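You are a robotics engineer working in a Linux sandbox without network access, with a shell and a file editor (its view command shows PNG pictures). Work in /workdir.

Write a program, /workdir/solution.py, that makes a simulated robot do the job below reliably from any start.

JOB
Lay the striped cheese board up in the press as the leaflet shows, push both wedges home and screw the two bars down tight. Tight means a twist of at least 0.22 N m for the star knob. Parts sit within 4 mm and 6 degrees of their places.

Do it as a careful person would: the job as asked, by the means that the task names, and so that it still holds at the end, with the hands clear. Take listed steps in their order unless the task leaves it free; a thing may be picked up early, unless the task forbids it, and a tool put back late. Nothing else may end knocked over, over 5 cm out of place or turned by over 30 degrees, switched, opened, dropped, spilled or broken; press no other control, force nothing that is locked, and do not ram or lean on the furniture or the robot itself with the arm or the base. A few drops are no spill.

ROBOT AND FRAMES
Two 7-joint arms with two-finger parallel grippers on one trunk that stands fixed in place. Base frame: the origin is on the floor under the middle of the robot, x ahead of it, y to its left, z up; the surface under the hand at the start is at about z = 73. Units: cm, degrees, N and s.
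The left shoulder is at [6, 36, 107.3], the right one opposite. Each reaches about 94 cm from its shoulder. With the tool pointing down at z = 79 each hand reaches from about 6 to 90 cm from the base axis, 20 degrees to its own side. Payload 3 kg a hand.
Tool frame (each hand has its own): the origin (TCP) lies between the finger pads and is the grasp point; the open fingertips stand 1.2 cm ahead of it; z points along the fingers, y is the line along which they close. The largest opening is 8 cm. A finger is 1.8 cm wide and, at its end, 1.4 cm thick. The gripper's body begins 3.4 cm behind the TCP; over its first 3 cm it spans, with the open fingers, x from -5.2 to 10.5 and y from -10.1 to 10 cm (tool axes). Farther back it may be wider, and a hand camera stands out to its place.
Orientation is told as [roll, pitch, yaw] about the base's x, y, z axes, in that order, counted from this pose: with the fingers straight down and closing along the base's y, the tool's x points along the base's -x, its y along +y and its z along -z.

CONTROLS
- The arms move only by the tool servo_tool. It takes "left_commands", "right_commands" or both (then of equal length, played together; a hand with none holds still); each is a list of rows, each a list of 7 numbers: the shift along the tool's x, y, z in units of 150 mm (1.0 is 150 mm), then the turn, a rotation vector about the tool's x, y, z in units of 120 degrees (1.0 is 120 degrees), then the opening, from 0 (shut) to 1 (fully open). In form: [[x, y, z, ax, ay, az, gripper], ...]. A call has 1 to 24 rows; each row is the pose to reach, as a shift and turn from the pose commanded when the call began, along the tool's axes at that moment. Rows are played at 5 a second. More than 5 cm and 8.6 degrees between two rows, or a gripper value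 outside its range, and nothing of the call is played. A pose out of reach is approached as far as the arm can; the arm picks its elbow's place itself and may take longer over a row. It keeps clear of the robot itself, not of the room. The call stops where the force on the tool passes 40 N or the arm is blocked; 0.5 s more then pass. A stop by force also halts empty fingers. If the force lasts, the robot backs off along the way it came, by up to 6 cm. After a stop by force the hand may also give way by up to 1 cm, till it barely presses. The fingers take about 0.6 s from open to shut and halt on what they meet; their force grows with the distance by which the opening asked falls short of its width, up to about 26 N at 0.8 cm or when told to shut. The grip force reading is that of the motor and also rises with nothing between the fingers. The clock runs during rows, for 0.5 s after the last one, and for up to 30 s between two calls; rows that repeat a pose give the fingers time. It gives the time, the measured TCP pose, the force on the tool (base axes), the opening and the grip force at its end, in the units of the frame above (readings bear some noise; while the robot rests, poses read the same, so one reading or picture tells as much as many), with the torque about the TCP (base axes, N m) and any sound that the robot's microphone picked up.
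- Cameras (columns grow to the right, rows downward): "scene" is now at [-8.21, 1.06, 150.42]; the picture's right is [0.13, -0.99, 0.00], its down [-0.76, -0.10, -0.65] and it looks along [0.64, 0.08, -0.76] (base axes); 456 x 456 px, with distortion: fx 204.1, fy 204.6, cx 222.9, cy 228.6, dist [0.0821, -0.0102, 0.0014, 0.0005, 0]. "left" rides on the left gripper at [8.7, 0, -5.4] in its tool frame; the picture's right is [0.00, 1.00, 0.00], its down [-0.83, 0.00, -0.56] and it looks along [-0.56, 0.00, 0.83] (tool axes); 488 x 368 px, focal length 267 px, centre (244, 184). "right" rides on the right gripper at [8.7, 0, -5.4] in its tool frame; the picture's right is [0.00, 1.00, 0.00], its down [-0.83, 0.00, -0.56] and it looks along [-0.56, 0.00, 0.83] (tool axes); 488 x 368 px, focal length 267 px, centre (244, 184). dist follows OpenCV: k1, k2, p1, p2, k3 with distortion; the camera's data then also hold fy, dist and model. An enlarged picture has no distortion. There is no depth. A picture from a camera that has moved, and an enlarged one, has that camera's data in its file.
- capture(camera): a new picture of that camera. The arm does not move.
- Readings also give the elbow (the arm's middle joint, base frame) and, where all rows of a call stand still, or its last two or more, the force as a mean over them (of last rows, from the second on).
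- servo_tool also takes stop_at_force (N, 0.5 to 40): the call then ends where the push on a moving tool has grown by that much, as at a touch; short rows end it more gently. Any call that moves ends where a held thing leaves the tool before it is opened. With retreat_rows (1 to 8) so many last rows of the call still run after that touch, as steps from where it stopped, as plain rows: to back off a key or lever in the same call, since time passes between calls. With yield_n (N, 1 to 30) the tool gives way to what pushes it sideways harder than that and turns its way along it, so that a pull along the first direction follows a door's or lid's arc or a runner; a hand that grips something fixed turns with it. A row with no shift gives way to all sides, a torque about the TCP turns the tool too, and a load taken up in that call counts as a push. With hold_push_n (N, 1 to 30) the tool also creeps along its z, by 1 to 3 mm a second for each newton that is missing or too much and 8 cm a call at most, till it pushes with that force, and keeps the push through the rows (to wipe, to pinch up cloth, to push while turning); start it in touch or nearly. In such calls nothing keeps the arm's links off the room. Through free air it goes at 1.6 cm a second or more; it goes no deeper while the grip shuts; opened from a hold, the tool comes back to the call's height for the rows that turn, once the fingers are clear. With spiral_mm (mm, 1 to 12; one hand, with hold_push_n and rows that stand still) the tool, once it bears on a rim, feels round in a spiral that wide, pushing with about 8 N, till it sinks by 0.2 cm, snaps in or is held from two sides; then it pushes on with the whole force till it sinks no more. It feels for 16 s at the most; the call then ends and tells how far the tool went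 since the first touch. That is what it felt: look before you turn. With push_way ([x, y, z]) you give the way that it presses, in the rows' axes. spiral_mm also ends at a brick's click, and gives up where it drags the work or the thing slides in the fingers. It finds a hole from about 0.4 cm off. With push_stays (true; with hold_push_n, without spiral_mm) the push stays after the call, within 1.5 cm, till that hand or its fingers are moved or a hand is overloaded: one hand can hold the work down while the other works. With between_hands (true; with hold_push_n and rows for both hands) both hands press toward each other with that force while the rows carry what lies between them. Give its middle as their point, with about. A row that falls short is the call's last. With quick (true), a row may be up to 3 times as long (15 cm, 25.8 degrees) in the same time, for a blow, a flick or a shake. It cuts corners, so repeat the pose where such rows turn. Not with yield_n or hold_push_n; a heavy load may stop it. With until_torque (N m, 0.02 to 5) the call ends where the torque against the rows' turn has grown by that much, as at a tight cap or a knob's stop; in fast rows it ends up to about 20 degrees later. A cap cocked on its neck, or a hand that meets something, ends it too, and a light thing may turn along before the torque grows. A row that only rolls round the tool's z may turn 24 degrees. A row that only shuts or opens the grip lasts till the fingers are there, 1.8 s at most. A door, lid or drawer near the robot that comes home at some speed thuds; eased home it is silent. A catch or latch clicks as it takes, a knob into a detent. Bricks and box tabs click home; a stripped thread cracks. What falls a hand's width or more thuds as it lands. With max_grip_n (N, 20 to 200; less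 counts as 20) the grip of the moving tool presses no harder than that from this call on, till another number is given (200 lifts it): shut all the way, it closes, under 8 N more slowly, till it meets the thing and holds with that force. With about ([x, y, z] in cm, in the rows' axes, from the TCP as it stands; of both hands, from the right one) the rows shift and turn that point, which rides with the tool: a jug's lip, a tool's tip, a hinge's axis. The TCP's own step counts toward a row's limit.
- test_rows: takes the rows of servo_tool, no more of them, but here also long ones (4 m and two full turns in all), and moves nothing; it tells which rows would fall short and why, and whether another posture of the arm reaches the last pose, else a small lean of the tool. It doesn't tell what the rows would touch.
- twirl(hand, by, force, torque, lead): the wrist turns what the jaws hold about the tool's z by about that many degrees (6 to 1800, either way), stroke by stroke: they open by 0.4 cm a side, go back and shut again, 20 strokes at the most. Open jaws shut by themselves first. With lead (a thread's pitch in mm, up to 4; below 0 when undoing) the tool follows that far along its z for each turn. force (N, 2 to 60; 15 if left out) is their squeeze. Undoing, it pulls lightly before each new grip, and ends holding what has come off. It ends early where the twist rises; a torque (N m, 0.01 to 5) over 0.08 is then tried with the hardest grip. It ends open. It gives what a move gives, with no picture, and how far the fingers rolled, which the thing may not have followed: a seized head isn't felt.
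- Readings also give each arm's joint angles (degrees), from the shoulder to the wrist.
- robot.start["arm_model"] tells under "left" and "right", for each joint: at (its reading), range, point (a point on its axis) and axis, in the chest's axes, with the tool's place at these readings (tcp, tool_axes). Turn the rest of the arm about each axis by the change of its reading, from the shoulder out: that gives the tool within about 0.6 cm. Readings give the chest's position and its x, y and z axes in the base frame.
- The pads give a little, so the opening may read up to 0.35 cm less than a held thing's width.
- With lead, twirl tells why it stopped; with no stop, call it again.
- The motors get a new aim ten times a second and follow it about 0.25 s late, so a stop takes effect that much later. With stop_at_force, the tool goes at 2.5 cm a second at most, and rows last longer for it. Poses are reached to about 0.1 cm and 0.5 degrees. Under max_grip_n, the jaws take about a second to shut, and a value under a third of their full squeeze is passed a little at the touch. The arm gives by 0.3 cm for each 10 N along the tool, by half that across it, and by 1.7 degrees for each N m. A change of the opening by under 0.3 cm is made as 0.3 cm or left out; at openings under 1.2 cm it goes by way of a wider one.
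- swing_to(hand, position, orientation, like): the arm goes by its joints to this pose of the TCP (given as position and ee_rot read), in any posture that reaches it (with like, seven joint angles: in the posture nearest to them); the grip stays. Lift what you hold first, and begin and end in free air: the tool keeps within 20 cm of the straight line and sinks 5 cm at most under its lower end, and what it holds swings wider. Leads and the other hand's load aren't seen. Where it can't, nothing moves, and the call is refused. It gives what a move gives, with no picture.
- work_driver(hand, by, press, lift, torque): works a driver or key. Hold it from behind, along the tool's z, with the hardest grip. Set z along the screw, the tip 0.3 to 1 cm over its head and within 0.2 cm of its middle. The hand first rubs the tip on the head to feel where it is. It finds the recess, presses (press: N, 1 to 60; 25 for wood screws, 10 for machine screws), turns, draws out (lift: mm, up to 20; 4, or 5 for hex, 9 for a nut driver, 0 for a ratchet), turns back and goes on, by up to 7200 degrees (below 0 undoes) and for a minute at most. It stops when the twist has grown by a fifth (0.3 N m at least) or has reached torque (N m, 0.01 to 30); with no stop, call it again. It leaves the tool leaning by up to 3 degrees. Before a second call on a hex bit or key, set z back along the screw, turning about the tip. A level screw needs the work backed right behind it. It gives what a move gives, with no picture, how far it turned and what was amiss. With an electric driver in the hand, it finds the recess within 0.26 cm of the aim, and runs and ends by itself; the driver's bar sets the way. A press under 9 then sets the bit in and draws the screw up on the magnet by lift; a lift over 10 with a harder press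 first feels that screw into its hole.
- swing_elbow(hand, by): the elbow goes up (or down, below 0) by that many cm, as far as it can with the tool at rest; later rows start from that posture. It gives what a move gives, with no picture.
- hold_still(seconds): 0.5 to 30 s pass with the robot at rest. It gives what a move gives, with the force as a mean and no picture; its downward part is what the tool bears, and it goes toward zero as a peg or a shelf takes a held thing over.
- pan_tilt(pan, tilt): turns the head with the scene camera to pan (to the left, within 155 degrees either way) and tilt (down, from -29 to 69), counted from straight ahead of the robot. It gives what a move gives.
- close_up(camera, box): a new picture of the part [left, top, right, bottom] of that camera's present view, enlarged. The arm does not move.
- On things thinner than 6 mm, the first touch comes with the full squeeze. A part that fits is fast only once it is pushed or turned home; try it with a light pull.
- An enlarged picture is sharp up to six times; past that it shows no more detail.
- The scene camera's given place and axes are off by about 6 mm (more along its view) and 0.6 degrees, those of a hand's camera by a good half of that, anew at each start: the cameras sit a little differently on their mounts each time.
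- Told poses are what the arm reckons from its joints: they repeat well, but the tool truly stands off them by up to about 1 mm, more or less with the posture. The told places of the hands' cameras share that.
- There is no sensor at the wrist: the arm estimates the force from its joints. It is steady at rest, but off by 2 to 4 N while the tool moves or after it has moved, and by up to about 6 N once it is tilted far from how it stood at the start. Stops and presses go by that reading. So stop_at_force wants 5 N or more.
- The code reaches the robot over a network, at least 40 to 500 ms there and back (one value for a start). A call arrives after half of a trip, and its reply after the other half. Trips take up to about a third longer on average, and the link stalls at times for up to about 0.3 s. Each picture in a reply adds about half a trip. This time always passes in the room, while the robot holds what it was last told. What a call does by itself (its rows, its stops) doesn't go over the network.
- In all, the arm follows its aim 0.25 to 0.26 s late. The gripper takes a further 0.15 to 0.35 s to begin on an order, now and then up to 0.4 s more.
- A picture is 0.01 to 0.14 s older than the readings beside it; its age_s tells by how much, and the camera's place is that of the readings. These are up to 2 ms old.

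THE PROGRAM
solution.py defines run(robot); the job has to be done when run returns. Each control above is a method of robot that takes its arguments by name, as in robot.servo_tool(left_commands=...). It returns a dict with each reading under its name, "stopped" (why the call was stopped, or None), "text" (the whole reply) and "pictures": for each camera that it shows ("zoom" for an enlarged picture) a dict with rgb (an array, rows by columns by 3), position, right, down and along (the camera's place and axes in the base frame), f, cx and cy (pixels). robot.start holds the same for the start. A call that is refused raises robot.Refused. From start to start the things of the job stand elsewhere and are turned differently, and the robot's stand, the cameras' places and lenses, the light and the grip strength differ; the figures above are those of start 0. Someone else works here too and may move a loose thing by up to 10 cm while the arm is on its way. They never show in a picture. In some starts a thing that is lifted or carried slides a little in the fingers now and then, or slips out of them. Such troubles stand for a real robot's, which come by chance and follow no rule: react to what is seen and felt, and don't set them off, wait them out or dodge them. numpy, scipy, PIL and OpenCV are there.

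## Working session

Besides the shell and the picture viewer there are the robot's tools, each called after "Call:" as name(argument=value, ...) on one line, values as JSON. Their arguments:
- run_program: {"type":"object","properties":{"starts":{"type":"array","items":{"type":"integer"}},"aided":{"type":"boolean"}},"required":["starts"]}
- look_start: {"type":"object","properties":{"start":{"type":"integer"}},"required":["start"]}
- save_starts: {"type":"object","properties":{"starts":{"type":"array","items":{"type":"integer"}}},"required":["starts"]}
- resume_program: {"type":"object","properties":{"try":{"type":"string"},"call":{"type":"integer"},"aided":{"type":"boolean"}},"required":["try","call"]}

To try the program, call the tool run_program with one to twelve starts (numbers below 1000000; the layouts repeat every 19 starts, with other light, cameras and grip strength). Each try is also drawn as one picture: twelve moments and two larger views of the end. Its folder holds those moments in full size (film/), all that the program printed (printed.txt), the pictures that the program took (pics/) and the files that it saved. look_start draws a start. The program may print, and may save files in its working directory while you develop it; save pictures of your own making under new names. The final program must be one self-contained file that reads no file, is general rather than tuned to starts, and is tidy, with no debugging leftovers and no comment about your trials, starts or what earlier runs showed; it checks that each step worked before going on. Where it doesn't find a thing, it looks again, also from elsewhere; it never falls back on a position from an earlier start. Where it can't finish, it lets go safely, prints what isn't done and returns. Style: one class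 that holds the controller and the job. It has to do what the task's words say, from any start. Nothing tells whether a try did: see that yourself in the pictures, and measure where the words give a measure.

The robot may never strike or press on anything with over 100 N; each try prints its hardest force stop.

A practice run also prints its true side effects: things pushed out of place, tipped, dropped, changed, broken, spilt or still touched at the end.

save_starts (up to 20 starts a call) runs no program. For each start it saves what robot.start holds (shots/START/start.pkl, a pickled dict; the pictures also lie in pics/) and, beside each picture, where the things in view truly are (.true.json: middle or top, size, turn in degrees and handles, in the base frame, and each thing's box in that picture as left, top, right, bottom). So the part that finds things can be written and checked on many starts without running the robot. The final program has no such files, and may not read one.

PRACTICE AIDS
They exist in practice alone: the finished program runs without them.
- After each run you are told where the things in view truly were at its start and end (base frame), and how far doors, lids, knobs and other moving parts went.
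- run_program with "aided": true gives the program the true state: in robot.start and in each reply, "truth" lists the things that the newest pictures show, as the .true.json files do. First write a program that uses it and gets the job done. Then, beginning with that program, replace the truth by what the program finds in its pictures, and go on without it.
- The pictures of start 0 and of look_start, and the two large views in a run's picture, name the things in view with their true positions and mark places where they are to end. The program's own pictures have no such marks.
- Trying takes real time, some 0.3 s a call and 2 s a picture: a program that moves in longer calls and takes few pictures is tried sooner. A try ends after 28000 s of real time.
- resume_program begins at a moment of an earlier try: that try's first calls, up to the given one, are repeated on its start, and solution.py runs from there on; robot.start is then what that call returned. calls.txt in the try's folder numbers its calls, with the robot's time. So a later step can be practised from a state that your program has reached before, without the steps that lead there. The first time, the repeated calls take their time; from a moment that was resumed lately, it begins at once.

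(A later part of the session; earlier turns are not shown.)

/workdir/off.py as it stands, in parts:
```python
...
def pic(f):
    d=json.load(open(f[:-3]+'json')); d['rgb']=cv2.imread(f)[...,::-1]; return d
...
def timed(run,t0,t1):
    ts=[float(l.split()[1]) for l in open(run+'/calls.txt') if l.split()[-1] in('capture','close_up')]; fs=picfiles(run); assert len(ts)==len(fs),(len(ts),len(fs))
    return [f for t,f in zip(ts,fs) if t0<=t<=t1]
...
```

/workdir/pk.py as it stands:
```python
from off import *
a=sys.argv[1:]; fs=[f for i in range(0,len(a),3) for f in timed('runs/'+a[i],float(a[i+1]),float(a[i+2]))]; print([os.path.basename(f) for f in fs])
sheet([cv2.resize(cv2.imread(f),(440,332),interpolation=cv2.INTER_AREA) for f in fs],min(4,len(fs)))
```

Call:
run_program(starts=[95,97,99,100,102,107,108,111])

```text
start 95: the program ran to its end; ended at 2210 s after 1025 calls; force stops 0; side effects: none; picture: runs/031_start95/film.png
truly, at the start (base frame, cm): brown hardwood strip middle [68.5, 23.8, 75.3], turned -91.0 degrees; cream hardwood strip middle [68.8, -20.6, 75.3], turned -89.0 degrees; red hardwood strip middle [69.1, 33.0, 75.3], turned -90.0 degrees; cream hardwood strip middle [45.5, 40.1, 74.7], turned -164.0 degrees; orange hardwood strip middle [68.8, -11.4, 75.3], turned -89.0 degrees; brown hardwood strip middle [69.1, -25.2, 75.3], turned -90.0 degrees; orange hardwood strip middle [68.5, 42.2, 75.3], turned -91.0 degrees; cream hardwood strip middle [43.4, -17.0, 74.1], turned -179.0 degrees; red hardwood strip middle [69.1, -29.8, 75.3], turned -90.0 degrees; cream hardwood strip middle [68.5, 46.8, 75.3], turned -91.0 degrees; brown hardwood strip middle [68.8, 37.6, 75.3], turned -89.0 degrees; oak wedge middle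 [87.6, -32.1, 76.5], turned -4.0 degrees; oak wedge middle [84.3, -39.8, 76.2], turned 40.0 degrees; clamping bar middle [53.0, 36.2, 75.4], turned -90.0 degrees; clamping bar middle [49.2, -23.3, 75.4], turned -93.0 degrees; star knob middle [87.6, 50.2, 75.3], turned -138.0 degrees
truly, at the end (base frame, cm): brown hardwood strip middle [66.1, -0.9, 78.0], turned -90.0 degrees; cream hardwood strip middle [66.1, 11.7, 78.0], turned -90.0 degrees; red hardwood strip middle [66.1, 13.1, 78.0], turned -90.0 degrees; cream hardwood strip middle [66.1, 0.9, 78.0], turned -90.0 degrees; orange hardwood strip middle [66.1, 5.5, 78.0], turned -90.0 degrees; brown hardwood strip middle [66.1, 7.7, 78.0], turned -90.0 degrees; orange hardwood strip middle [66.2, 9.9, 78.0], turned -90.0 degrees; cream hardwood strip middle [66.1, 3.7, 78.0], turned 90.0 degrees; red hardwood strip middle [66.0, 2.3, 78.0], turned -90.0 degrees; cream hardwood strip middle [66.1, 14.5, 78.0], turned -90.0 degrees; brown hardwood strip middle [66.1, 16.3, 78.0], turned -90.0 degrees; oak wedge middle [69.4, -3.6, 79.2], turned -89.0 degrees; oak wedge middle [62.8, -3.6, 79.2], turned -90.0 degrees; clamping bar middle [57.9, 6.2, 80.3], turned -90.0 degrees; clamping bar middle [74.2, 6.2, 80.3], turned -90.0 degrees; star knob middle [58.0, 18.4, 82.6], turned 159.0 degrees

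start 97: the program ran to its end; ended at 2443 s after 1083 calls; force stops 0; side effects: none; picture: runs/031_start97/film.png
truly, at the start (base frame, cm): brown hardwood strip middle [68.5, 13.8, 75.3], turned -91.0 degrees; cream hardwood strip middle [68.8, -30.6, 75.3], turned -89.0 degrees; red hardwood strip middle [44.8, 23.0, 74.8], turned -154.0 degrees; cream hardwood strip middle [68.5, 18.4, 75.3], turned -91.0 degrees; orange hardwood strip middle [46.2, -5.7, 74.9], turned -20.0 degrees; brown hardwood strip middle [69.1, -35.2, 75.3], turned -90.0 degrees; orange hardwood strip middle [68.5, 32.2, 75.3], turned -91.0 degrees; cream hardwood strip middle [68.8, -26.0, 75.3], turned -89.0 degrees; red hardwood strip middle [69.1, -39.8, 75.3], turned -90.0 degrees; cream hardwood strip middle [68.5, 36.8, 75.3], turned -91.0 degrees; brown hardwood strip middle [67.5, 24.7, 75.3], turned 77.0 degrees; oak wedge middle [78.6, -53.1, 74.2], turned -96.0 degrees; oak wedge middle [87.1, -42.8, 76.5], turned 108.0 degrees; clamping bar middle [53.0, 26.2, 75.4], turned -90.0 degrees; clamping bar middle [53.0, -33.8, 75.4], turned -90.0 degrees; star knob middle [83.0, 39.2, 75.3], turned 72.0 degrees
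truly, at the end (base frame, cm): brown hardwood strip middle [65.9, -10.9, 78.0], turned -90.0 degrees; cream hardwood strip middle [66.0, -6.3, 78.0], turned -90.0 degrees; red hardwood strip middle [66.0, 3.1, 78.0], turned 90.0 degrees; cream hardwood strip middle [66.0, 4.5, 78.0], turned -90.0 degrees; orange hardwood strip middle [66.0, -4.5, 78.0], turned -90.0 degrees; brown hardwood strip middle [65.9, -2.3, 78.0], turned -90.0 degrees; orange hardwood strip middle [66.0, -0.1, 78.0], turned -90.0 degrees; cream hardwood strip middle [66.0, 1.7, 78.0], turned -90.0 degrees; red hardwood strip middle [66.0, -7.7, 78.0], turned -90.0 degrees; cream hardwood strip middle [65.9, -9.1, 78.0], turned -90.0 degrees; brown hardwood strip middle [66.0, 6.3, 78.0], turned 90.0 degrees; oak wedge middle [62.7, -13.6, 79.2], turned -90.0 degrees; oak wedge middle [69.3, -13.6, 79.2], turned -90.0 degrees; clamping bar middle [74.1, -3.9, 80.3], turned -90.0 degrees; clamping bar middle [57.7, -3.8, 80.3], turned -90.0 degrees; star knob middle [74.2, -16.0, 82.6], turned 59.0 degrees
Trying again: the cream is not where it was

start 99: the program ran to its end; ended at 2182 s after 1000 calls; force stops 0; side effects: none; picture: runs/031_start99/film.png
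truly, at the start (base frame, cm): brown hardwood strip middle [68.5, 13.8, 75.3], turned -91.0 degrees; cream hardwood strip middle [68.8, -30.6, 75.3], turned -89.0 degrees; red hardwood strip middle [69.1, 23.0, 75.3], turned -90.0 degrees; cream hardwood strip middle [68.5, 18.4, 75.3], turned -91.0 degrees; orange hardwood strip middle [45.7, -23.9, 74.1], turned 4.0 degrees; brown hardwood strip middle [69.1, -35.2, 75.3], turned -90.0 degrees; orange hardwood strip middle [68.5, 32.2, 75.3], turned -91.0 degrees; cream hardwood strip middle [68.8, -26.0, 75.3], turned -89.0 degrees; red hardwood strip middle [78.0, -41.4, 75.3], turned 95.0 degrees; cream hardwood strip middle [68.5, 36.8, 75.3], turned -91.0 degrees; brown hardwood strip middle [68.8, 27.6, 75.3], turned -89.0 degrees; oak wedge middle [81.9, -48.4, 76.5], turned -124.0 degrees; oak wedge middle [92.6, -29.8, 76.5], turned 34.0 degrees; clamping bar middle [51.7, 24.9, 75.4], turned -102.0 degrees; clamping bar middle [53.0, -33.8, 75.4], turned -90.0 degrees; star knob middle [90.6, 29.9, 75.3], turned -96.0 degrees
truly, at the end (base frame, cm): brown hardwood strip middle [66.0, -10.9, 78.0], turned -90.0 degrees; cream hardwood strip middle [66.1, -6.3, 78.0], turned -90.0 degrees; red hardwood strip middle [65.8, 3.1, 78.0], turned -90.0 degrees; cream hardwood strip middle [65.9, 4.5, 78.0], turned -90.0 degrees; orange hardwood strip middle [65.9, -4.5, 78.0], turned -90.0 degrees; brown hardwood strip middle [65.9, -2.3, 78.0], turned -90.0 degrees; orange hardwood strip middle [65.9, -0.1, 78.0], turned -90.0 degrees; cream hardwood strip middle [65.9, 1.7, 78.0], turned -90.0 degrees; red hardwood strip middle [66.1, -7.7, 78.0], turned 90.0 degrees; cream hardwood strip middle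 [66.1, -9.1, 78.0], turned -90.0 degrees; brown hardwood strip middle [65.9, 6.3, 78.0], turned -90.0 degrees; oak wedge middle [69.4, -13.5, 79.2], turned -90.0 degrees; oak wedge middle [62.8, -13.5, 79.2], turned -90.0 degrees; clamping bar middle [74.1, -3.8, 80.3], turned -90.0 degrees; clamping bar middle [57.7, -3.8, 80.3], turned -90.0 degrees; star knob middle [74.3, -15.9, 82.6], turned 177.0 degrees
Trying again: the fingers find no room round the knob

start 100: the program ran to its end; ended at 2518 s after 1096 calls; force stops 0; side effects: none; picture: runs/031_start100/film.png
truly, at the start (base frame, cm): brown hardwood strip middle [68.5, 23.8, 75.3], turned -91.0 degrees; cream hardwood strip middle [68.8, -20.6, 75.3], turned -89.0 degrees; red hardwood strip middle [69.1, 33.0, 75.3], turned -90.0 degrees; cream hardwood strip middle [43.1, 36.6, 74.1], turned 169.0 degrees; orange hardwood strip middle [68.8, -11.4, 75.3], turned -89.0 degrees; brown hardwood strip middle [69.1, -25.2, 75.3], turned -90.0 degrees; orange hardwood strip middle [68.5, 42.2, 75.3], turned -91.0 degrees; cream hardwood strip middle [68.8, -16.0, 75.3], turned -89.0 degrees; red hardwood strip middle [69.1, -29.8, 75.3], turned -90.0 degrees; cream hardwood strip middle [72.0, 50.8, 75.3], turned -89.0 degrees; brown hardwood strip middle [68.8, 37.6, 75.3], turned -89.0 degrees; oak wedge middle [93.8, -26.0, 76.5], turned 54.0 degrees; oak wedge middle [85.4, -37.0, 76.5], turned -139.0 degrees; clamping bar middle [53.0, 36.2, 75.4], turned -90.0 degrees; clamping bar middle [53.0, -23.8, 75.4], turned -90.0 degrees; star knob middle [94.4, 32.9, 75.3], turned -26.0 degrees
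truly, at the end (base frame, cm): brown hardwood strip middle [65.9, -0.9, 78.0], turned -91.0 degrees; cream hardwood strip middle [66.0, 11.7, 78.0], turned -91.0 degrees; red hardwood strip middle [66.0, 13.1, 78.0], turned -91.0 degrees; cream hardwood strip middle [66.0, 3.7, 78.0], turned -91.0 degrees; orange hardwood strip middle [65.9, 5.5, 78.0], turned -91.0 degrees; brown hardwood strip middle [65.9, 7.7, 78.0], turned -91.0 degrees; orange hardwood strip middle [66.0, 9.9, 78.0], turned -91.0 degrees; cream hardwood strip middle [66.0, 14.5, 78.0], turned -91.0 degrees; red hardwood strip middle [65.9, 2.3, 78.0], turned -91.0 degrees; cream hardwood strip middle [66.0, 0.9, 78.0], turned -91.0 degrees; brown hardwood strip middle [66.0, 16.3, 78.0], turned 89.0 degrees; oak wedge middle [62.6, -3.5, 79.2], turned -91.0 degrees; oak wedge middle [69.2, -3.6, 79.2], turned -91.0 degrees; clamping bar middle [57.7, 6.3, 80.3], turned -91.0 degrees; clamping bar middle [74.1, 6.1, 80.3], turned -91.0 degrees; star knob middle [57.7, -5.9, 82.6], turned -64.0 degrees
Trying again: the brown is not where it was
Trying again: the wedge is not where it was

start 102: the program ran to its end; ended at 2065 s after 975 calls; force stops 0; side effects: none; picture: runs/031_start102/film.png
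truly, at the start (base frame, cm): brown hardwood strip middle [68.5, 23.8, 75.3], turned -91.0 degrees; cream hardwood strip middle [76.5, -22.9, 75.3], turned -90.0 degrees; red hardwood strip middle [69.1, 33.0, 75.3], turned -90.0 degrees; cream hardwood strip middle [68.5, 28.4, 75.3], turned -91.0 degrees; orange hardwood strip middle [68.8, -11.4, 75.3], turned -89.0 degrees; brown hardwood strip middle [74.4, -35.9, 75.3], turned -92.0 degrees; orange hardwood strip middle [68.5, 42.2, 75.3], turned -91.0 degrees; cream hardwood strip middle [68.8, -16.0, 75.3], turned -89.0 degrees; red hardwood strip middle [69.1, -29.8, 75.3], turned -90.0 degrees; cream hardwood strip middle [68.5, 46.8, 75.3], turned -91.0 degrees; brown hardwood strip middle [68.8, 37.6, 75.3], turned -89.0 degrees; oak wedge middle [85.6, -29.8, 76.5], turned -83.0 degrees; oak wedge middle [92.7, -27.0, 76.5], turned -60.0 degrees; clamping bar middle [53.0, 36.2, 75.4], turned -90.0 degrees; clamping bar middle [44.1, -23.5, 75.1], turned -136.0 degrees; star knob middle [90.3, 36.5, 75.3], turned 14.0 degrees
truly, at the end (base frame, cm): brown hardwood strip middle [66.0, 7.6, 78.0], turned -90.0 degrees; cream hardwood strip middle [66.0, 0.8, 78.0], turned -90.0 degrees; red hardwood strip middle [65.9, 13.0, 78.0], turned -90.0 degrees; cream hardwood strip middle [66.0, 14.4, 78.0], turned -90.0 degrees; orange hardwood strip middle [66.0, 5.4, 78.0], turned -90.0 degrees; brown hardwood strip middle [66.0, -1.0, 78.0], turned 90.0 degrees; orange hardwood strip middle [65.9, 9.8, 78.0], turned -90.0 degrees; cream hardwood strip middle [66.0, 11.6, 78.0], turned -90.0 degrees; red hardwood strip middle [66.0, 2.2, 78.0], turned -90.0 degrees; cream hardwood strip middle [66.0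, 3.6, 78.0], turned -90.0 degrees; brown hardwood strip middle [65.9, 16.2, 78.0], turned -90.0 degrees; oak wedge middle [69.3, -3.6, 79.2], turned -90.0 degrees; oak wedge middle [62.7, -3.6, 79.2], turned -90.0 degrees; clamping bar middle [74.1, 6.1, 80.3], turned -90.0 degrees; clamping bar middle [57.7, 6.2, 80.3], turned -90.0 degrees; star knob middle [57.8, 18.4, 82.6], turned -93.0 degrees
Trying again: the brown is not where it was
Trying again: the knob is not where it was

start 107: the program ran to its end; ended at 286 s after 186 calls; force stops 1, the hardest at 40 N; side effects: none; picture: runs/031_start107/film.png
truly, at the start (base frame, cm): brown hardwood strip middle [68.5, 23.8, 75.3], turned -91.0 degrees; cream hardwood strip middle [68.8, -20.6, 75.3], turned -89.0 degrees; red hardwood strip middle [69.1, 33.0, 75.3], turned -90.0 degrees; cream hardwood strip middle [50.1, 39.4, 75.3], turned 152.0 degrees; orange hardwood strip middle [68.8, -11.4, 75.3], turned -89.0 degrees; brown hardwood strip middle [55.3, -27.3, 75.3], turned -180.0 degrees; orange hardwood strip middle [68.5, 42.2, 75.3], turned -91.0 degrees; cream hardwood strip middle [68.8, -16.0, 75.3], turned -89.0 degrees; red hardwood strip middle [69.1, -29.8, 75.3], turned -90.0 degrees; cream hardwood strip middle [68.5, 46.8, 75.3], turned -91.0 degrees; brown hardwood strip middle [68.8, 37.6, 75.3], turned -89.0 degrees; oak wedge middle [85.1, -29.2, 76.5], turned -117.0 degrees; oak wedge middle [93.4, -27.2, 76.5], turned 136.0 degrees; clamping bar middle [43.1, 13.6, 75.0], turned -126.0 degrees; clamping bar middle [43.3, -18.8, 74.2], turned 100.0 degrees; star knob middle [91.8, 46.2, 75.3], turned 158.0 degrees
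truly, at the end (base frame, cm): brown hardwood strip middle [68.5, 23.8, 75.3], turned -91.0 degrees; cream hardwood strip middle [66.9, -29.8, 75.3], turned -87.0 degrees; red hardwood strip middle [69.1, 33.0, 75.3], turned -90.0 degrees; cream hardwood strip middle [50.1, 39.4, 75.3], turned 152.0 degrees; orange hardwood strip middle [56.9, -27.1, 75.3], turned -87.0 degrees; brown hardwood strip middle [52.1, -38.0, 75.3], turned -142.0 degrees; orange hardwood strip middle [68.5, 42.2, 75.3], turned -91.0 degrees; cream hardwood strip middle [65.9, -28.5, 75.3], turned -87.0 degrees; red hardwood strip middle [69.0, -31.1, 75.3], turned -87.0 degrees; cream hardwood strip middle [68.5, 46.8, 75.3], turned -91.0 degrees; brown hardwood strip middle [35.5, -14.5, 78.4], turned 8.0 degrees; oak wedge middle [85.1, -29.2, 76.5], turned -117.0 degrees; oak wedge middle [93.3, -27.2, 76.5], turned 136.0 degrees; clamping bar middle [42.4, 14.2, 74.9], turned -132.0 degrees; clamping bar middle [30.2, -25.2, 74.2], turned 120.0 degrees; star knob middle [91.8, 46.2, 75.3], turned 158.0 degrees
Trying again: something lies where the bench was bare
Stopped: there is no room to put a brown down. Not done: brown strip, cream strip, red strip, cream strip, orange strip, brown strip, orange strip, cream strip, red strip, cream strip, brown strip, wedge, wedge, bar, bar, knob, knob, knob, knob, tightening.

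start 108: the program ran to its end; ended at 2447 s after 1061 calls; force stops 0; side effects: none; picture: runs/031_start108/film.png
truly, at the start (base frame, cm): brown hardwood strip middle [63.1, 16.9, 75.3], turned -80.0 degrees; cream hardwood strip middle [68.8, -30.6, 75.3], turned -89.0 degrees; red hardwood strip middle [69.1, 23.0, 75.3], turned -90.0 degrees; cream hardwood strip middle [46.0, 18.3, 73.7], turned 89.0 degrees; orange hardwood strip middle [68.8, -21.4, 75.3], turned -89.0 degrees; brown hardwood strip middle [69.1, -35.2, 75.3], turned -90.0 degrees; orange hardwood strip middle [68.5, 32.2, 75.3], turned -91.0 degrees; cream hardwood strip middle [68.8, -26.0, 75.3], turned -89.0 degrees; red hardwood strip middle [69.1, -39.8, 75.3], turned -90.0 degrees; cream hardwood strip middle [68.5, 36.8, 75.3], turned -91.0 degrees; brown hardwood strip middle [70.3, 26.7, 75.3], turned 93.0 degrees; oak wedge middle [82.7, -44.7, 76.5], turned -102.0 degrees; oak wedge middle [86.0, -32.5, 76.5], turned -7.0 degrees; clamping bar middle [43.1, 12.5, 74.2], turned -89.0 degrees; clamping bar middle [46.0, -23.1, 74.2], turned 91.0 degrees; star knob middle [88.3, 39.5, 75.3], turned -57.0 degrees
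truly, at the end (base frame, cm): brown hardwood strip middle [66.2, 6.4, 78.0], turned 90.0 degrees; cream hardwood strip middle [66.2, 1.8, 78.0], turned -90.0 degrees; red hardwood strip middle [66.2, -7.6, 78.0], turned 90.0 degrees; cream hardwood strip middle [66.2, -9.0, 78.0], turned -90.0 degrees; orange hardwood strip middle [66.2, -4.4, 78.0], turned -90.0 degrees; brown hardwood strip middle [66.2, -2.2, 78.0], turned -90.0 degrees; orange hardwood strip middle [66.3, 0.0, 78.0], turned -90.0 degrees; cream hardwood strip middle [66.3, 4.6, 78.0], turned -90.0 degrees; red hardwood strip middle [66.2, 3.2, 78.0], turned -90.0 degrees; cream hardwood strip middle [66.2, -6.2, 78.0], turned -90.0 degrees; brown hardwood strip middle [66.2, -10.8, 78.0], turned 90.0 degrees; oak wedge middle [69.5, -13.5, 79.2], turned -90.0 degrees; oak wedge middle [62.9, -13.5, 79.2], turned -90.0 degrees; clamping bar middle [74.4, -3.8, 80.3], turned -90.0 degrees; clamping bar middle [58.0, -3.8, 80.3], turned 90.0 degrees; star knob middle [74.4, -16.0, 82.6], turned 177.0 degrees
Trying again: it found no way there; nothing moved
Trying again: the knob is not where it was

start 111: the program ran to its end; ended at 2014 s after 918 calls; force stops 0; side effects: none; picture: runs/031_start111/film.png
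truly, at the start (base frame, cm): brown hardwood strip middle [68.5, 23.8, 75.3], turned -91.0 degrees; cream hardwood strip middle [68.8, -20.6, 75.3], turned -89.0 degrees; red hardwood strip middle [69.1, 33.0, 75.3], turned -90.0 degrees; cream hardwood strip middle [68.5, 28.4, 75.3], turned -91.0 degrees; orange hardwood strip middle [68.8, -11.4, 75.3], turned -89.0 degrees; brown hardwood strip middle [69.1, -25.2, 75.3], turned -90.0 degrees; orange hardwood strip middle [68.5, 42.2, 75.3], turned -91.0 degrees; cream hardwood strip middle [68.8, -16.0, 75.3], turned -89.0 degrees; red hardwood strip middle [69.1, -29.8, 75.3], turned -90.0 degrees; cream hardwood strip middle [68.5, 46.8, 75.3], turned -91.0 degrees; brown hardwood strip middle [68.8, 37.6, 75.3], turned -89.0 degrees; oak wedge middle [84.5, -24.7, 76.5], turned 91.0 degrees; oak wedge middle [79.5, -33.9, 76.5], turned 98.0 degrees; clamping bar middle [49.3, 27.7, 75.4], turned -84.0 degrees; clamping bar middle [47.0, -9.3, 75.1], turned -106.0 degrees; star knob middle [84.3, 46.2, 75.3], turned -90.0 degrees
truly, at the end (base frame, cm): brown hardwood strip middle [66.2, -0.9, 78.0], turned -90.0 degrees; cream hardwood strip middle [66.1, 3.7, 78.0], turned -90.0 degrees; red hardwood strip middle [66.2, 13.1, 78.0], turned -90.0 degrees; cream hardwood strip middle [66.2, 14.5, 78.0], turned -90.0 degrees; orange hardwood strip middle [66.2, 5.5, 78.0], turned -90.0 degrees; brown hardwood strip middle [66.1, 7.7, 78.0], turned -90.0 degrees; orange hardwood strip middle [66.1, 9.9, 78.0], turned -90.0 degrees; cream hardwood strip middle [66.1, 11.7, 78.0], turned -90.0 degrees; red hardwood strip middle [66.2, 2.3, 78.0], turned -90.0 degrees; cream hardwood strip middle [66.2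, 0.9, 78.0], turned -90.0 degrees; brown hardwood strip middle [66.2, 16.3, 78.0], turned -90.0 degrees; oak wedge middle [62.8, -3.6, 79.2], turned -90.0 degrees; oak wedge middle [69.4, -3.6, 79.2], turned -90.0 degrees; clamping bar middle [74.3, 6.1, 80.3], turned -90.0 degrees; clamping bar middle [57.9, 6.2, 80.3], turned -90.0 degrees; star knob middle [74.4, 18.4, 82.6], turned -144.0 degrees
```

View /workdir/runs/031_start107/film.png

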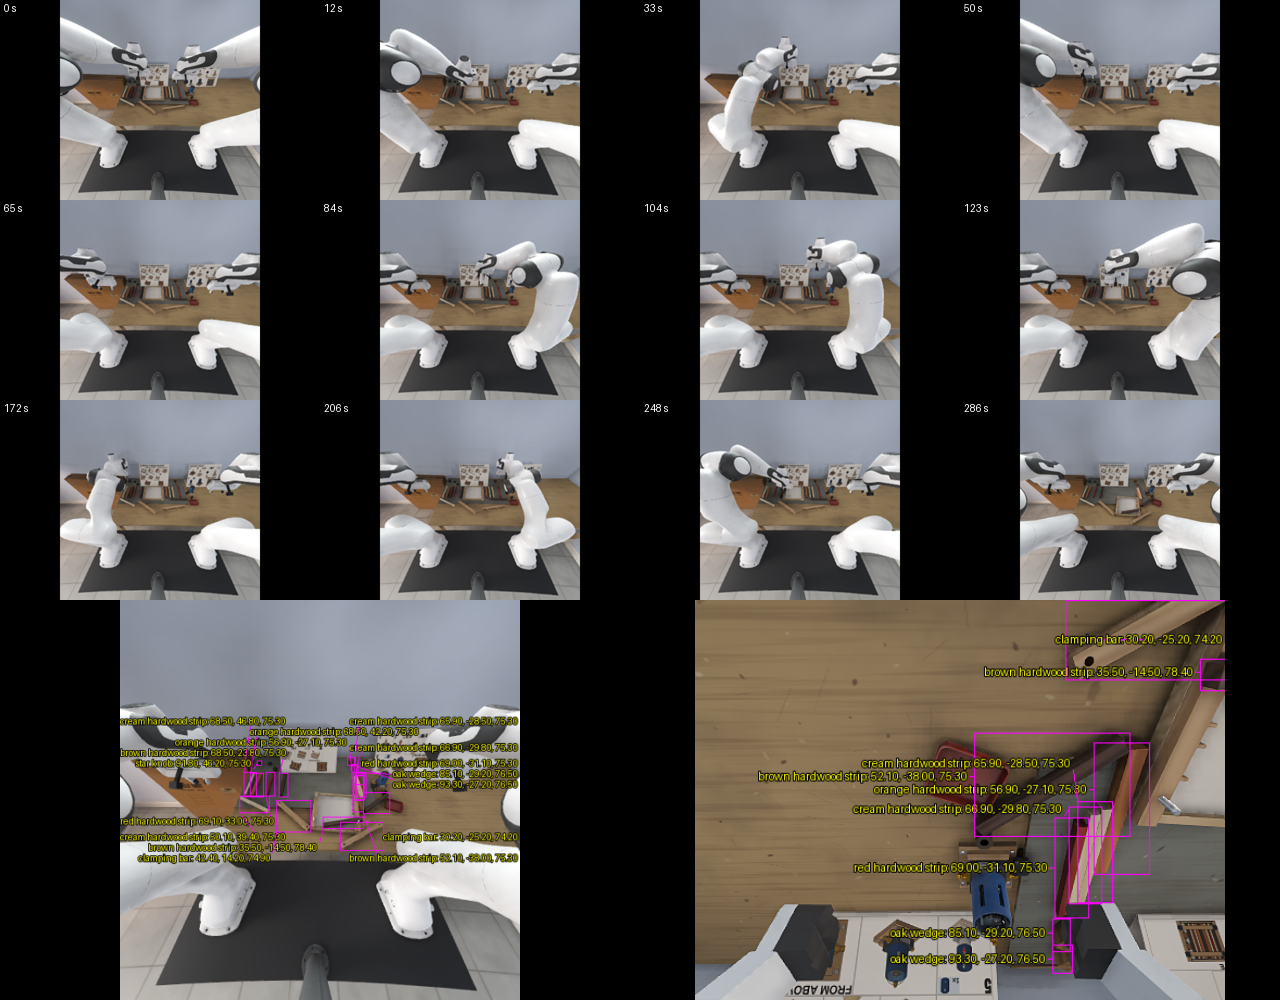

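```bash
cd /workdir; cp -r src src_031; sed -n 118,190p runs/031_start107/calls.txt | tr '\n' ';'
```

```text
118 128.0 s servo_tool;119 128.1 s capture;120 129.6 s servo_tool;121 129.8 s capture;122 131.3 s servo_tool;123 131.4 s capture;124 132.9 s servo_tool;125 133.0 s capture;126 138.6 s servo_tool;127 172.2 s servo_tool;128 172.3 s close_up;129 174.4 s servo_tool;130 174.6 s close_up;131 179.5 s servo_tool;132 182.5 s servo_tool;133 182.7 s close_up;134 184.8 s servo_tool;135 184.9 s close_up;136 188.3 s servo_tool;137 191.9 s servo_tool;138 192.1 s close_up;139 194.2 s servo_tool;140 194.3 s close_up;141 196.1 s servo_tool;142 196.2 s close_up;143 198.3 s servo_tool;144 198.4 s close_up;145 201.6 s servo_tool;146 205.7 s servo_tool;147 205.8 s close_up;148 207.9 s servo_tool;149 208.0 s close_up;150 212.0 s servo_tool;151 212.1 s close_up;152 214.2 s servo_tool;153 214.4 s close_up;154 217.2 s swing_to;155 221.4 s servo_tool;156 224.6 s servo_tool;157 224.8 s close_up;158 226.7 s servo_tool;159 226.8 s close_up;160 233.3 s servo_tool;161 234.4 s servo_tool;162 234.5 s capture;163 235.6 s servo_tool;164 236.4 s servo_tool;165 237.3 s servo_tool;166 239.1 s servo_tool;167 240.7 s servo_tool;168 242.8 s servo_tool;169 242.9 s capture;170 248.4 s servo_tool;171 250.1 s servo_tool;172 250.2 s capture;173 251.2 s servo_tool;174 252.0 s servo_tool;175 252.8 s servo_tool;176 256.9 s servo_tool;177 257.0 s capture;178 258.6 s servo_tool;179 265.3 s servo_tool;180 266.6 s servo_tool;181 267.8 s servo_tool;182 270.3 s swing_to;183 278.0 s servo_tool;184 280.1 s servo_tool;185 281.7 s servo_tool;186 286.2 s servo_tool;
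```

```bash
cd /workdir && python3 pk.py 031_start107 170 260; python3 - <<'E'
from off import *
fs=timed('runs/031_start107',230,260)
for f in fs: d=pic(f); print(f,d['position'],d['along'],d['right'])
cv2.imwrite('a.png',np.vstack([np.hstack([cv2.resize(cv2.imread(f),None,fx=1.5,fy=1.5) for f in fs[i:i+2]]) for i in (0,2)]))
E
```

```text
['151_zoom.png', '153_zoom.png', '157_zoom.png', '159_zoom.png', '162_zoom.png', '165_zoom.png', '167_zoom.png', '169_zoom.png', '173_zoom.png', '175_zoom.png', '177_zoom.png', '179_zoom.png', '184_zoom.png', '186_zoom.png', '190_left.png', '197_left.png', '201_left.png', '206_left.png']
runs/031_start107/pics/190_left.png [81.85, 37.74, 85.7] [-0.5607, -0.0045, -0.828] [0.012, -0.9999, -0.0026]
runs/031_start107/pics/197_left.png [81.89, 37.8, 84.9] [-0.5603, -0.0046, -0.8283] [0.0116, -0.9999, -0.0024]
runs/031_start107/pics/201_left.png [53.2, 14.48, 88.16] [0.5566, -0.0043, -0.8308] [0.0016, 1.0, -0.0042]
runs/031_start107/pics/206_left.png [53.22, 14.46, 84.15] [0.5598, 0.0026, -0.8286] [0.0009, 1.0, 0.0037]
```

View /workdir/a.png

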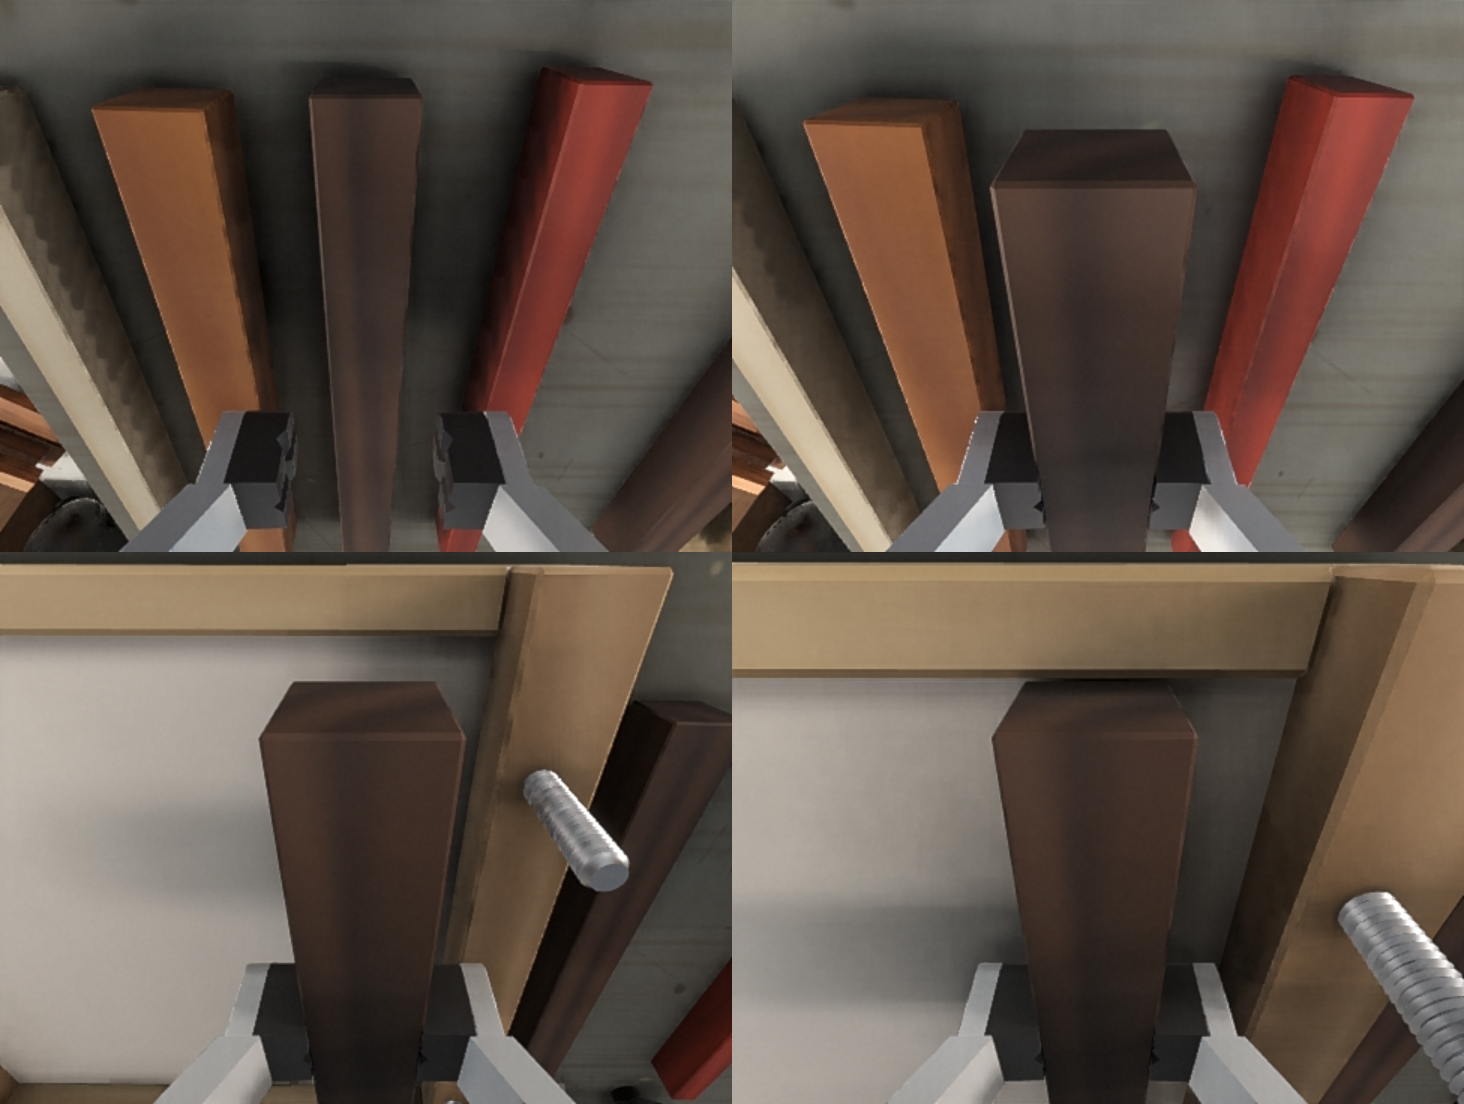

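```bash
cd /workdir && cat src/40_see.py; sed -n 10,100p src/45_press.py
```

```text
    # ---------------------------------------------------------------- seeing

    def picture(self, hand, around=None):
        """A view from a hand's camera, enlarged about the given points if there are any."""
        if around is None:
            return self.view_of(self.robot.capture(camera=hand)["pictures"][hand], hand)
        whole = self.whole_picture[hand]
        size = np.array(whole["rgb"].shape[1::-1])
        lens = Record(focal=whole["f"], centre=np.array([whole["cx"], whole["cy"]]))
        pixels = np.clip(project(lens, around, self.tool(hand) @ CAMERA_MOUNT), 0, size)
        half = size / 2 * np.clip((np.ptp(pixels, axis=0) / size).max(), 0.45, 1)
        middle = np.clip((pixels.min(0) + pixels.max(0)) / 2, half, size - half)
        box = np.r_[middle - half, middle + half].round().astype(int).tolist()
        return self.view_of(self.robot.close_up(camera=hand, box=box)["pictures"]["zoom"], hand)

    def view_of(self, picture, hand=None):
        """A picture in Lab colours with its camera and a mask of what the fingers leave free."""
        told = pose(picture["position"],
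                    np.transpose([picture["right"], picture["down"], picture["along"]]))
        error = self.mount_error.get(hand, pose())
        rgb = np.asarray(picture["rgb"], np.float32) / 255
        balanced = np.clip(rgb * np.float32(self.balance.get(hand, 1)), 0, 1)
        view = Record(picture=picture, told=told, camera=told @ error, focal=picture["f"],
                      centre=np.array([picture["cx"], picture["cy"]]) - 0.5,
                      lab=cv2.GaussianBlur(cv2.cvtColor(balanced, cv2.COLOR_RGB2Lab), (0, 0), 0.7),
                      free=np.zeros(rgb.shape[:2], np.uint8), grain=None)
        view.free[3:-3, 3:-3] = 1
        for side in (-1, 1) if hand else ():
            pad = self.width(hand) / 2
            finger = np.vstack([corners((-1.1, pad - 0.1, -1), (1.05, pad + 1.5, 1.3)),
                                corners((-1.3, pad, -4), (1.3, pad + 2.9, -3))]) * (1, side, 1)
            mask_out(view, project(view, finger, CAMERA_MOUNT @ error))
        return view

    @staticmethod
    def in_sight(view, points, blockers=()):
        eye = view.camera[:3, 3]
        seen = sample(view.free, project(view, points)) > 0
        seen &= (points - eye) @ view.camera[:3, 2] > 2
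        for planes in blockers:
            seen &= ~hidden_by(planes, eye, points)
        return seen

    def visible_edges(self, view, shape, at, blockers=()):
        """The shape's outline and sharp edges that the view should show."""
        eye = carry(inverse(at), view.camera[:3, 3])
        points, _, one, other = shape.edges.transpose(1, 0, 2)
        facing = [np.sum(normals * (eye - points), 1) > 0 for normals in (one, other)]
        shown = (facing[0] != facing[1]) | (facing[0] & (np.sum(one * other, 1) < 0.6))
        for planes in shape.solids:
            shown &= ~hidden_by(planes, eye, points)
        return shape.edges[shown & self.in_sight(view, carry(at, points), blockers)]

    @staticmethod
    def match_edges(view, edges, at, reach, stride=1):
        """Looks up to reach pixels across each edge sample for a step in colour, a stride wide."""
        start, middle, end = (project(view, carry(at, edges[:, 0] + k * edges[:, 1]))
                              for k in (-1, 0, 1))
        across = unit(end - start)[:, ::-1] * (1, -1)
        offsets = np.arange(-round(2 * reach) - 2 - stride, round(2 * reach) + 3 + stride) / 2
        grid = (middle[:, None, None] + across[:, None, None] * offsets[:, None, None]
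                + (end - start)[:, None, None] * np.linspace(-0.35, 0.35, 4)[:, None])
        profile = sample(view.lab, grid).sum(2) / 4
        steps = np.linalg.norm(profile[:, 2 * stride:] - profile[:, :-2 * stride], axis=2)
        before, peak, after = steps[:, :-2], steps[:, 1:-1], steps[:, 2:]
        offsets = offsets[stride + 1:-stride - 1]
        strength = (peak >= after) * (peak > before) * peak ** 2 / (peak ** 2 + 4.0 * stride)
        best = np.arange(len(edges)), np.argmax(strength * np.exp(-1.2 * (offsets / reach) ** 2), 1)
        bend = np.minimum(before[best] - 2 * peak[best] + after[best], -1e-6)
        offset = offsets[best[1]] + np.clip(0.25 * (before[best] - after[best]) / bend, -0.3, 0.3)
        return Record(across=across, offset=offset, strength=strength[best])

    @staticmethod
    def edge_slopes(view, points, across, frame):
        """Pixels by which points move across their edges per cm and degree of a frame's motion."""
        local = carry(inverse(view.camera), points)
        slope = np.column_stack([across, -np.sum(across * local[:, :2], 1) / local[:, 2]])
        slope = (slope * view.focal / local[:, 2:]) @ view.camera[:3, :3].T @ frame[:3, :3]
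        return np.hstack([slope, np.radians(np.cross(carry(inverse(frame), points), slope))])

    def fit(self, views, shape, at, reach=0.6, stiffness=FREE, blockers=(), rounds=7):
        """Draws a shape onto the edges in the views from up to reach cm away.

        The stiffness holds it back, along and about the base axes, at the pose it came with.
        """
        travel, stiffness, sights = np.zeros(6), np.array(stiffness, float), []
        for count in range(rounds):
            if count % 3 == 0:
                sights = [(view, self.visible_edges(view, shape, at, blockers)) for view in views]
            normal, pull = np.diag(stiffness + DAMPING), -stiffness * travel
            for view, edges in sights:
                if len(edges) < 4:
                    continue
                scale = pixels_per_cm(view, at)
                least = max(2, 0.11 * scale)
                pixels = least * max(reach * scale / least, 1) ** max(1 - count / (rounds - 1.5), 0)
                found = self.match_edges(view, edges, at, pixels)
                weight = found.strength / (1 + (2.5 * found.offset / pixels) ** 2)
                slopes = self.edge_slopes(view, carry(at, edges[:, 0]), found.across,
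                                          pose(at[:3, 3]))
                normal += slopes.T @ (slopes * weight[:, None])
                pull += slopes.T @ (weight * found.offset)
            step = np.linalg.solve(normal, pull)
            travel += step
            at = pose(at[:3, 3] + step[:3], turn(step[3:]) @ at[:3, :3])
        return at

    def support(self, views, shape, at, blockers=()):
        """The share, 0 to 1, of the shape's visible edges that the views do show."""
        shares = [np.zeros(4)]
        for view in views:
            edges = self.visible_edges(view, shape, at, blockers)
            if len(edges):
                slack = max(1.3, 0.11 * pixels_per_cm(view, at))
                found = self.match_edges(view, edges, at, 2 * slack, int(1.45 * slack))
                shares.append(found.strength * np.exp(-(found.offset / slack) ** 2))
        return np.concatenate(shares).mean()

    @staticmethod
    def grain(view, blur):
        """Edges that stand out in a view, as the cosine and sine of twice their angle."""
        if view.grain is None:
            right, down = (cv2.Sobel(view.lab, -1, *way, scale=0.125) for way in ((1, 0), (0, 1)))
            doubled = np.dstack([np.sum(right ** 2 - down ** 2, 2), np.sum(2 * right * down, 2)])
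            strongest = cv2.dilate(np.linalg.norm(doubled, axis=2), np.ones((5, 5)))
            view.grain = np.int8(127 * doubled * (view.free / (strongest + 2.0 ** 2))[..., None])
        grain = view.grain * np.float32(np.hypot(blur, 0.8) / 0.8 / 127)
        wide = 2 * round(5 * blur) + 1
        return cv2.GaussianBlur(grain, (0, 0), blur) - cv2.blur(grain, (wide, wide))

    def hunt(self, views, shape, guesses, span, step, keep, blockers=(), frame=None):
        """Shifts each guessed pose over a grid; gives the few poses that meet most edges."""
        shifts = np.array(list(itertools.product(
            *(np.arange(-round(s / step), round(s / step) + 1) * step for s in span))))
        if frame is not None:
            shifts = shifts @ frame[:3, :3].T
        grains = [self.grain(view, max(0.7 * step * pixels_per_cm(view, guesses[0]), 0.8))
                  for view in views]
        found = []
        for guess in guesses:
            total, count = np.zeros(len(shifts)), 20
            for view, grain in zip(views, grains):
                edges = self.visible_edges(view, shape, guess, blockers)[::2]
                if len(edges) == 0:
                    continue
                points = carry(guess, edges[:, 0])
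                u, v = unit(project(view, carry(guess, edges[:, 0] + edges[:, 1]))
                            - project(view, points)).T
                local = (np.float32(carry(inverse(view.camera), points))[:, None]
                         + np.float32(shifts @ view.camera[:3, :3]))
                pixels = local[..., :2] * (view.focal / local[..., 2:]) + np.float32(view.centre)
                total += np.einsum("esk,ke->s", sample(grain, pixels),
                                   np.float32([v * v - u * u, -2 * u * v]))
                count += len(edges)
            found.append((total.max() / count, pose(shifts[total.argmax()]) @ guess))
        return [at for _, at in sorted(found, key=lambda pair: -pair[0])[:keep]]
    def spot_press(self):
        """Finds the press roughly, as a white square in a wooden frame, with the head camera."""
        for pan in (None, 0, 25, -25):
            if pan is not None:
                self.reading = self.robot.pan_tilt(pan=pan, tilt=46)
            whole = self.view_of(self.robot.capture(camera="scene")["pictures"]["scene"])
            area = corners((40, -42, BENCH), (100, 42, BENCH)) @ turn(UP * (pan or 0)).T
            pixels = np.clip(project(whole, area), 0, whole.free.shape[::-1])
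            box = np.r_[pixels.min(0), pixels.max(0)].astype(int).tolist()
            view = self.view_of(self.robot.close_up(camera="scene", box=box)["pictures"]["zoom"])
            grid = self.level_grid((20, -70), (110, 70), 1.0, BENCH + 4)
            lab = sample(view.lab, project(view, grid))
            white = lab[..., 0] - 2 * lab[..., 2]
            frame = [np.roll(cv2.blur(white, size), shift, axis)
                     for axis, size in ((0, (19, 1)), (1, (1, 19))) for shift in (-12, 12)]
            score = cv2.blur(white, (17, 17)) - np.max(frame, 0)
            middle = grid[np.unravel_index(score.argmax(), score.shape)]
            guesses = [pose(middle, turn(UP * yaw)) for yaw in range(0, 360, 4)]
            found = [self.fit([view], PRESS, at, 0.8, SLIDING)
                     for at in self.hunt([view], PRESS, guesses, (3, 3, 0), 0.5, 6)]
            best = max(found, key=lambda at: self.support([view], PRESS, at))
            if score.max() > 10 and self.support([view], PRESS, best) > 0.35:
                return best
        raise RuntimeError("the press is nowhere to be seen")

    def circle_press(self, hand):
        """Pictures of the press from all round."""
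        views = []
        for yaw, pitch, distance in ((180, 22, 31), (135, 0, 32), (90, -15, 29), (90, 12, 27),
                                     (45, 0, 30), (0, 12, 30), (0, -20, 31), (-40, 0, 32)):
            tool = self.hand_pose((0, 0, 0), -yaw * SIDE[hand]) @ spin((0, pitch, 0))
            tool[:3, 3] = self.press[:3, 3] - tool[:3, :3] @ (
                CAMERA_MOUNT[:3, 3] + distance * np.array([-0.42, 0, 0.91]))
            self.rest(hand, self.within_reach(hand, tool))
            views.append(self.picture(hand))
        return views

    def calibrate(self, hand, ring, others):
        """Learns from the press how this hand's camera sits on its mount and shows colours."""
        self.solve_mount(hand, ring, others)
        rails = carry(self.press, [(x, y, 1.9) for x in range(-6, 7) for y in (-12.4, 12.4)]
                      + [(x, y, 0.8) for y in range(-8, 9, 2) for x in (-11.8, 11.8)])
        colours = np.vstack([sample(np.float32(view.picture["rgb"]), project(view, rails))[
            self.in_sight(view, rails)] for view in ring + others])
        wood = np.median(colours, 0)
        self.balance[hand] = RAIL_COLOUR / wood * wood.mean() / RAIL_COLOUR.mean()

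    def solve_mount(self, hand, ring, others):
        """Fits the camera's error and the press: first to each view's own find, then to edges."""
        guesses = [self.press @ spin(UP * yaw) for yaw in (0, 90, 180, 270)]
        guess = self.hunt(ring, PRESS, guesses, (3.5, 3.5, 1), 0.5, 1)[0]
        views = ring + [view for view in others
                        if self.in_sight(view, carry(guess, PRESS.points)).mean() > 0.4]
        finds = []
        for view in views:
            near = [guess @ spin(UP * yaw) for yaw in (-3, -1.5, 0, 1.5, 3)]
            at = self.hunt([view], PRESS, near, (1.6, 1.6, 0.6), 0.2, 1)[0]
            finds.append(self.fit([view], PRESS, at, 0.3))
        press, error = guess, pose()
        for reach in (0, 0, 0, 0, 0, 0, 0, 4, 3, 3, 2.5, 2, 2, 2, 2, 2):
            normal = np.diag(np.r_[MOUNT_STIFFNESS, DAMPING + LEVEL])
            pull = np.r_[-np.r_[error[:3, 3], turn_of(error)] * MOUNT_STIFFNESS, FREE]
            for view, find in zip(views, finds):
                edges = self.visible_edges(view, PRESS, press)
                found = self.match_edges(view, edges, press, reach or 2)
                points = carry(press, edges[:, 0])
                if not reach:
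                    seen = project(view, carry(find, edges[:, 0]), view.told)
                    found.offset = np.sum((seen - project(view, points)) * found.across, 1)
                    found.strength = 1
                weight = found.strength / (1 + (found.offset / (reach / 3 or 2)) ** 2)
                slopes = np.hstack([-self.edge_slopes(view, points, found.across, view.camera),
                                    self.edge_slopes(view, points, found.across, press)])
                normal += slopes.T @ (slopes * weight[:, None])
                pull += slopes.T @ (weight * found.offset)
            step = np.linalg.solve(normal, pull)
            error = error @ pose(step[:3], turn(step[3:6]))
            press = press @ pose(step[6:9], turn(UP * step[11]))
            for view in ring + others:
                view.camera = view.told @ error
            if reach == 2.5:
                press = max((press, press @ spin(UP * 180)),
                            key=lambda at: self.support(views, PRESS, at))
        quality = self.support(views, PRESS, press)
        self.log("calibrated", hand, len(views), press[:3, 3], turn_of(press)[2], error[:3, 3], turn_of(error), quality)  # DEV
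        if quality < 0.4:
            raise InterruptedError(f"the {hand} camera does not make out the press")
        self.press, self.mount_error[hand] = press, error
```

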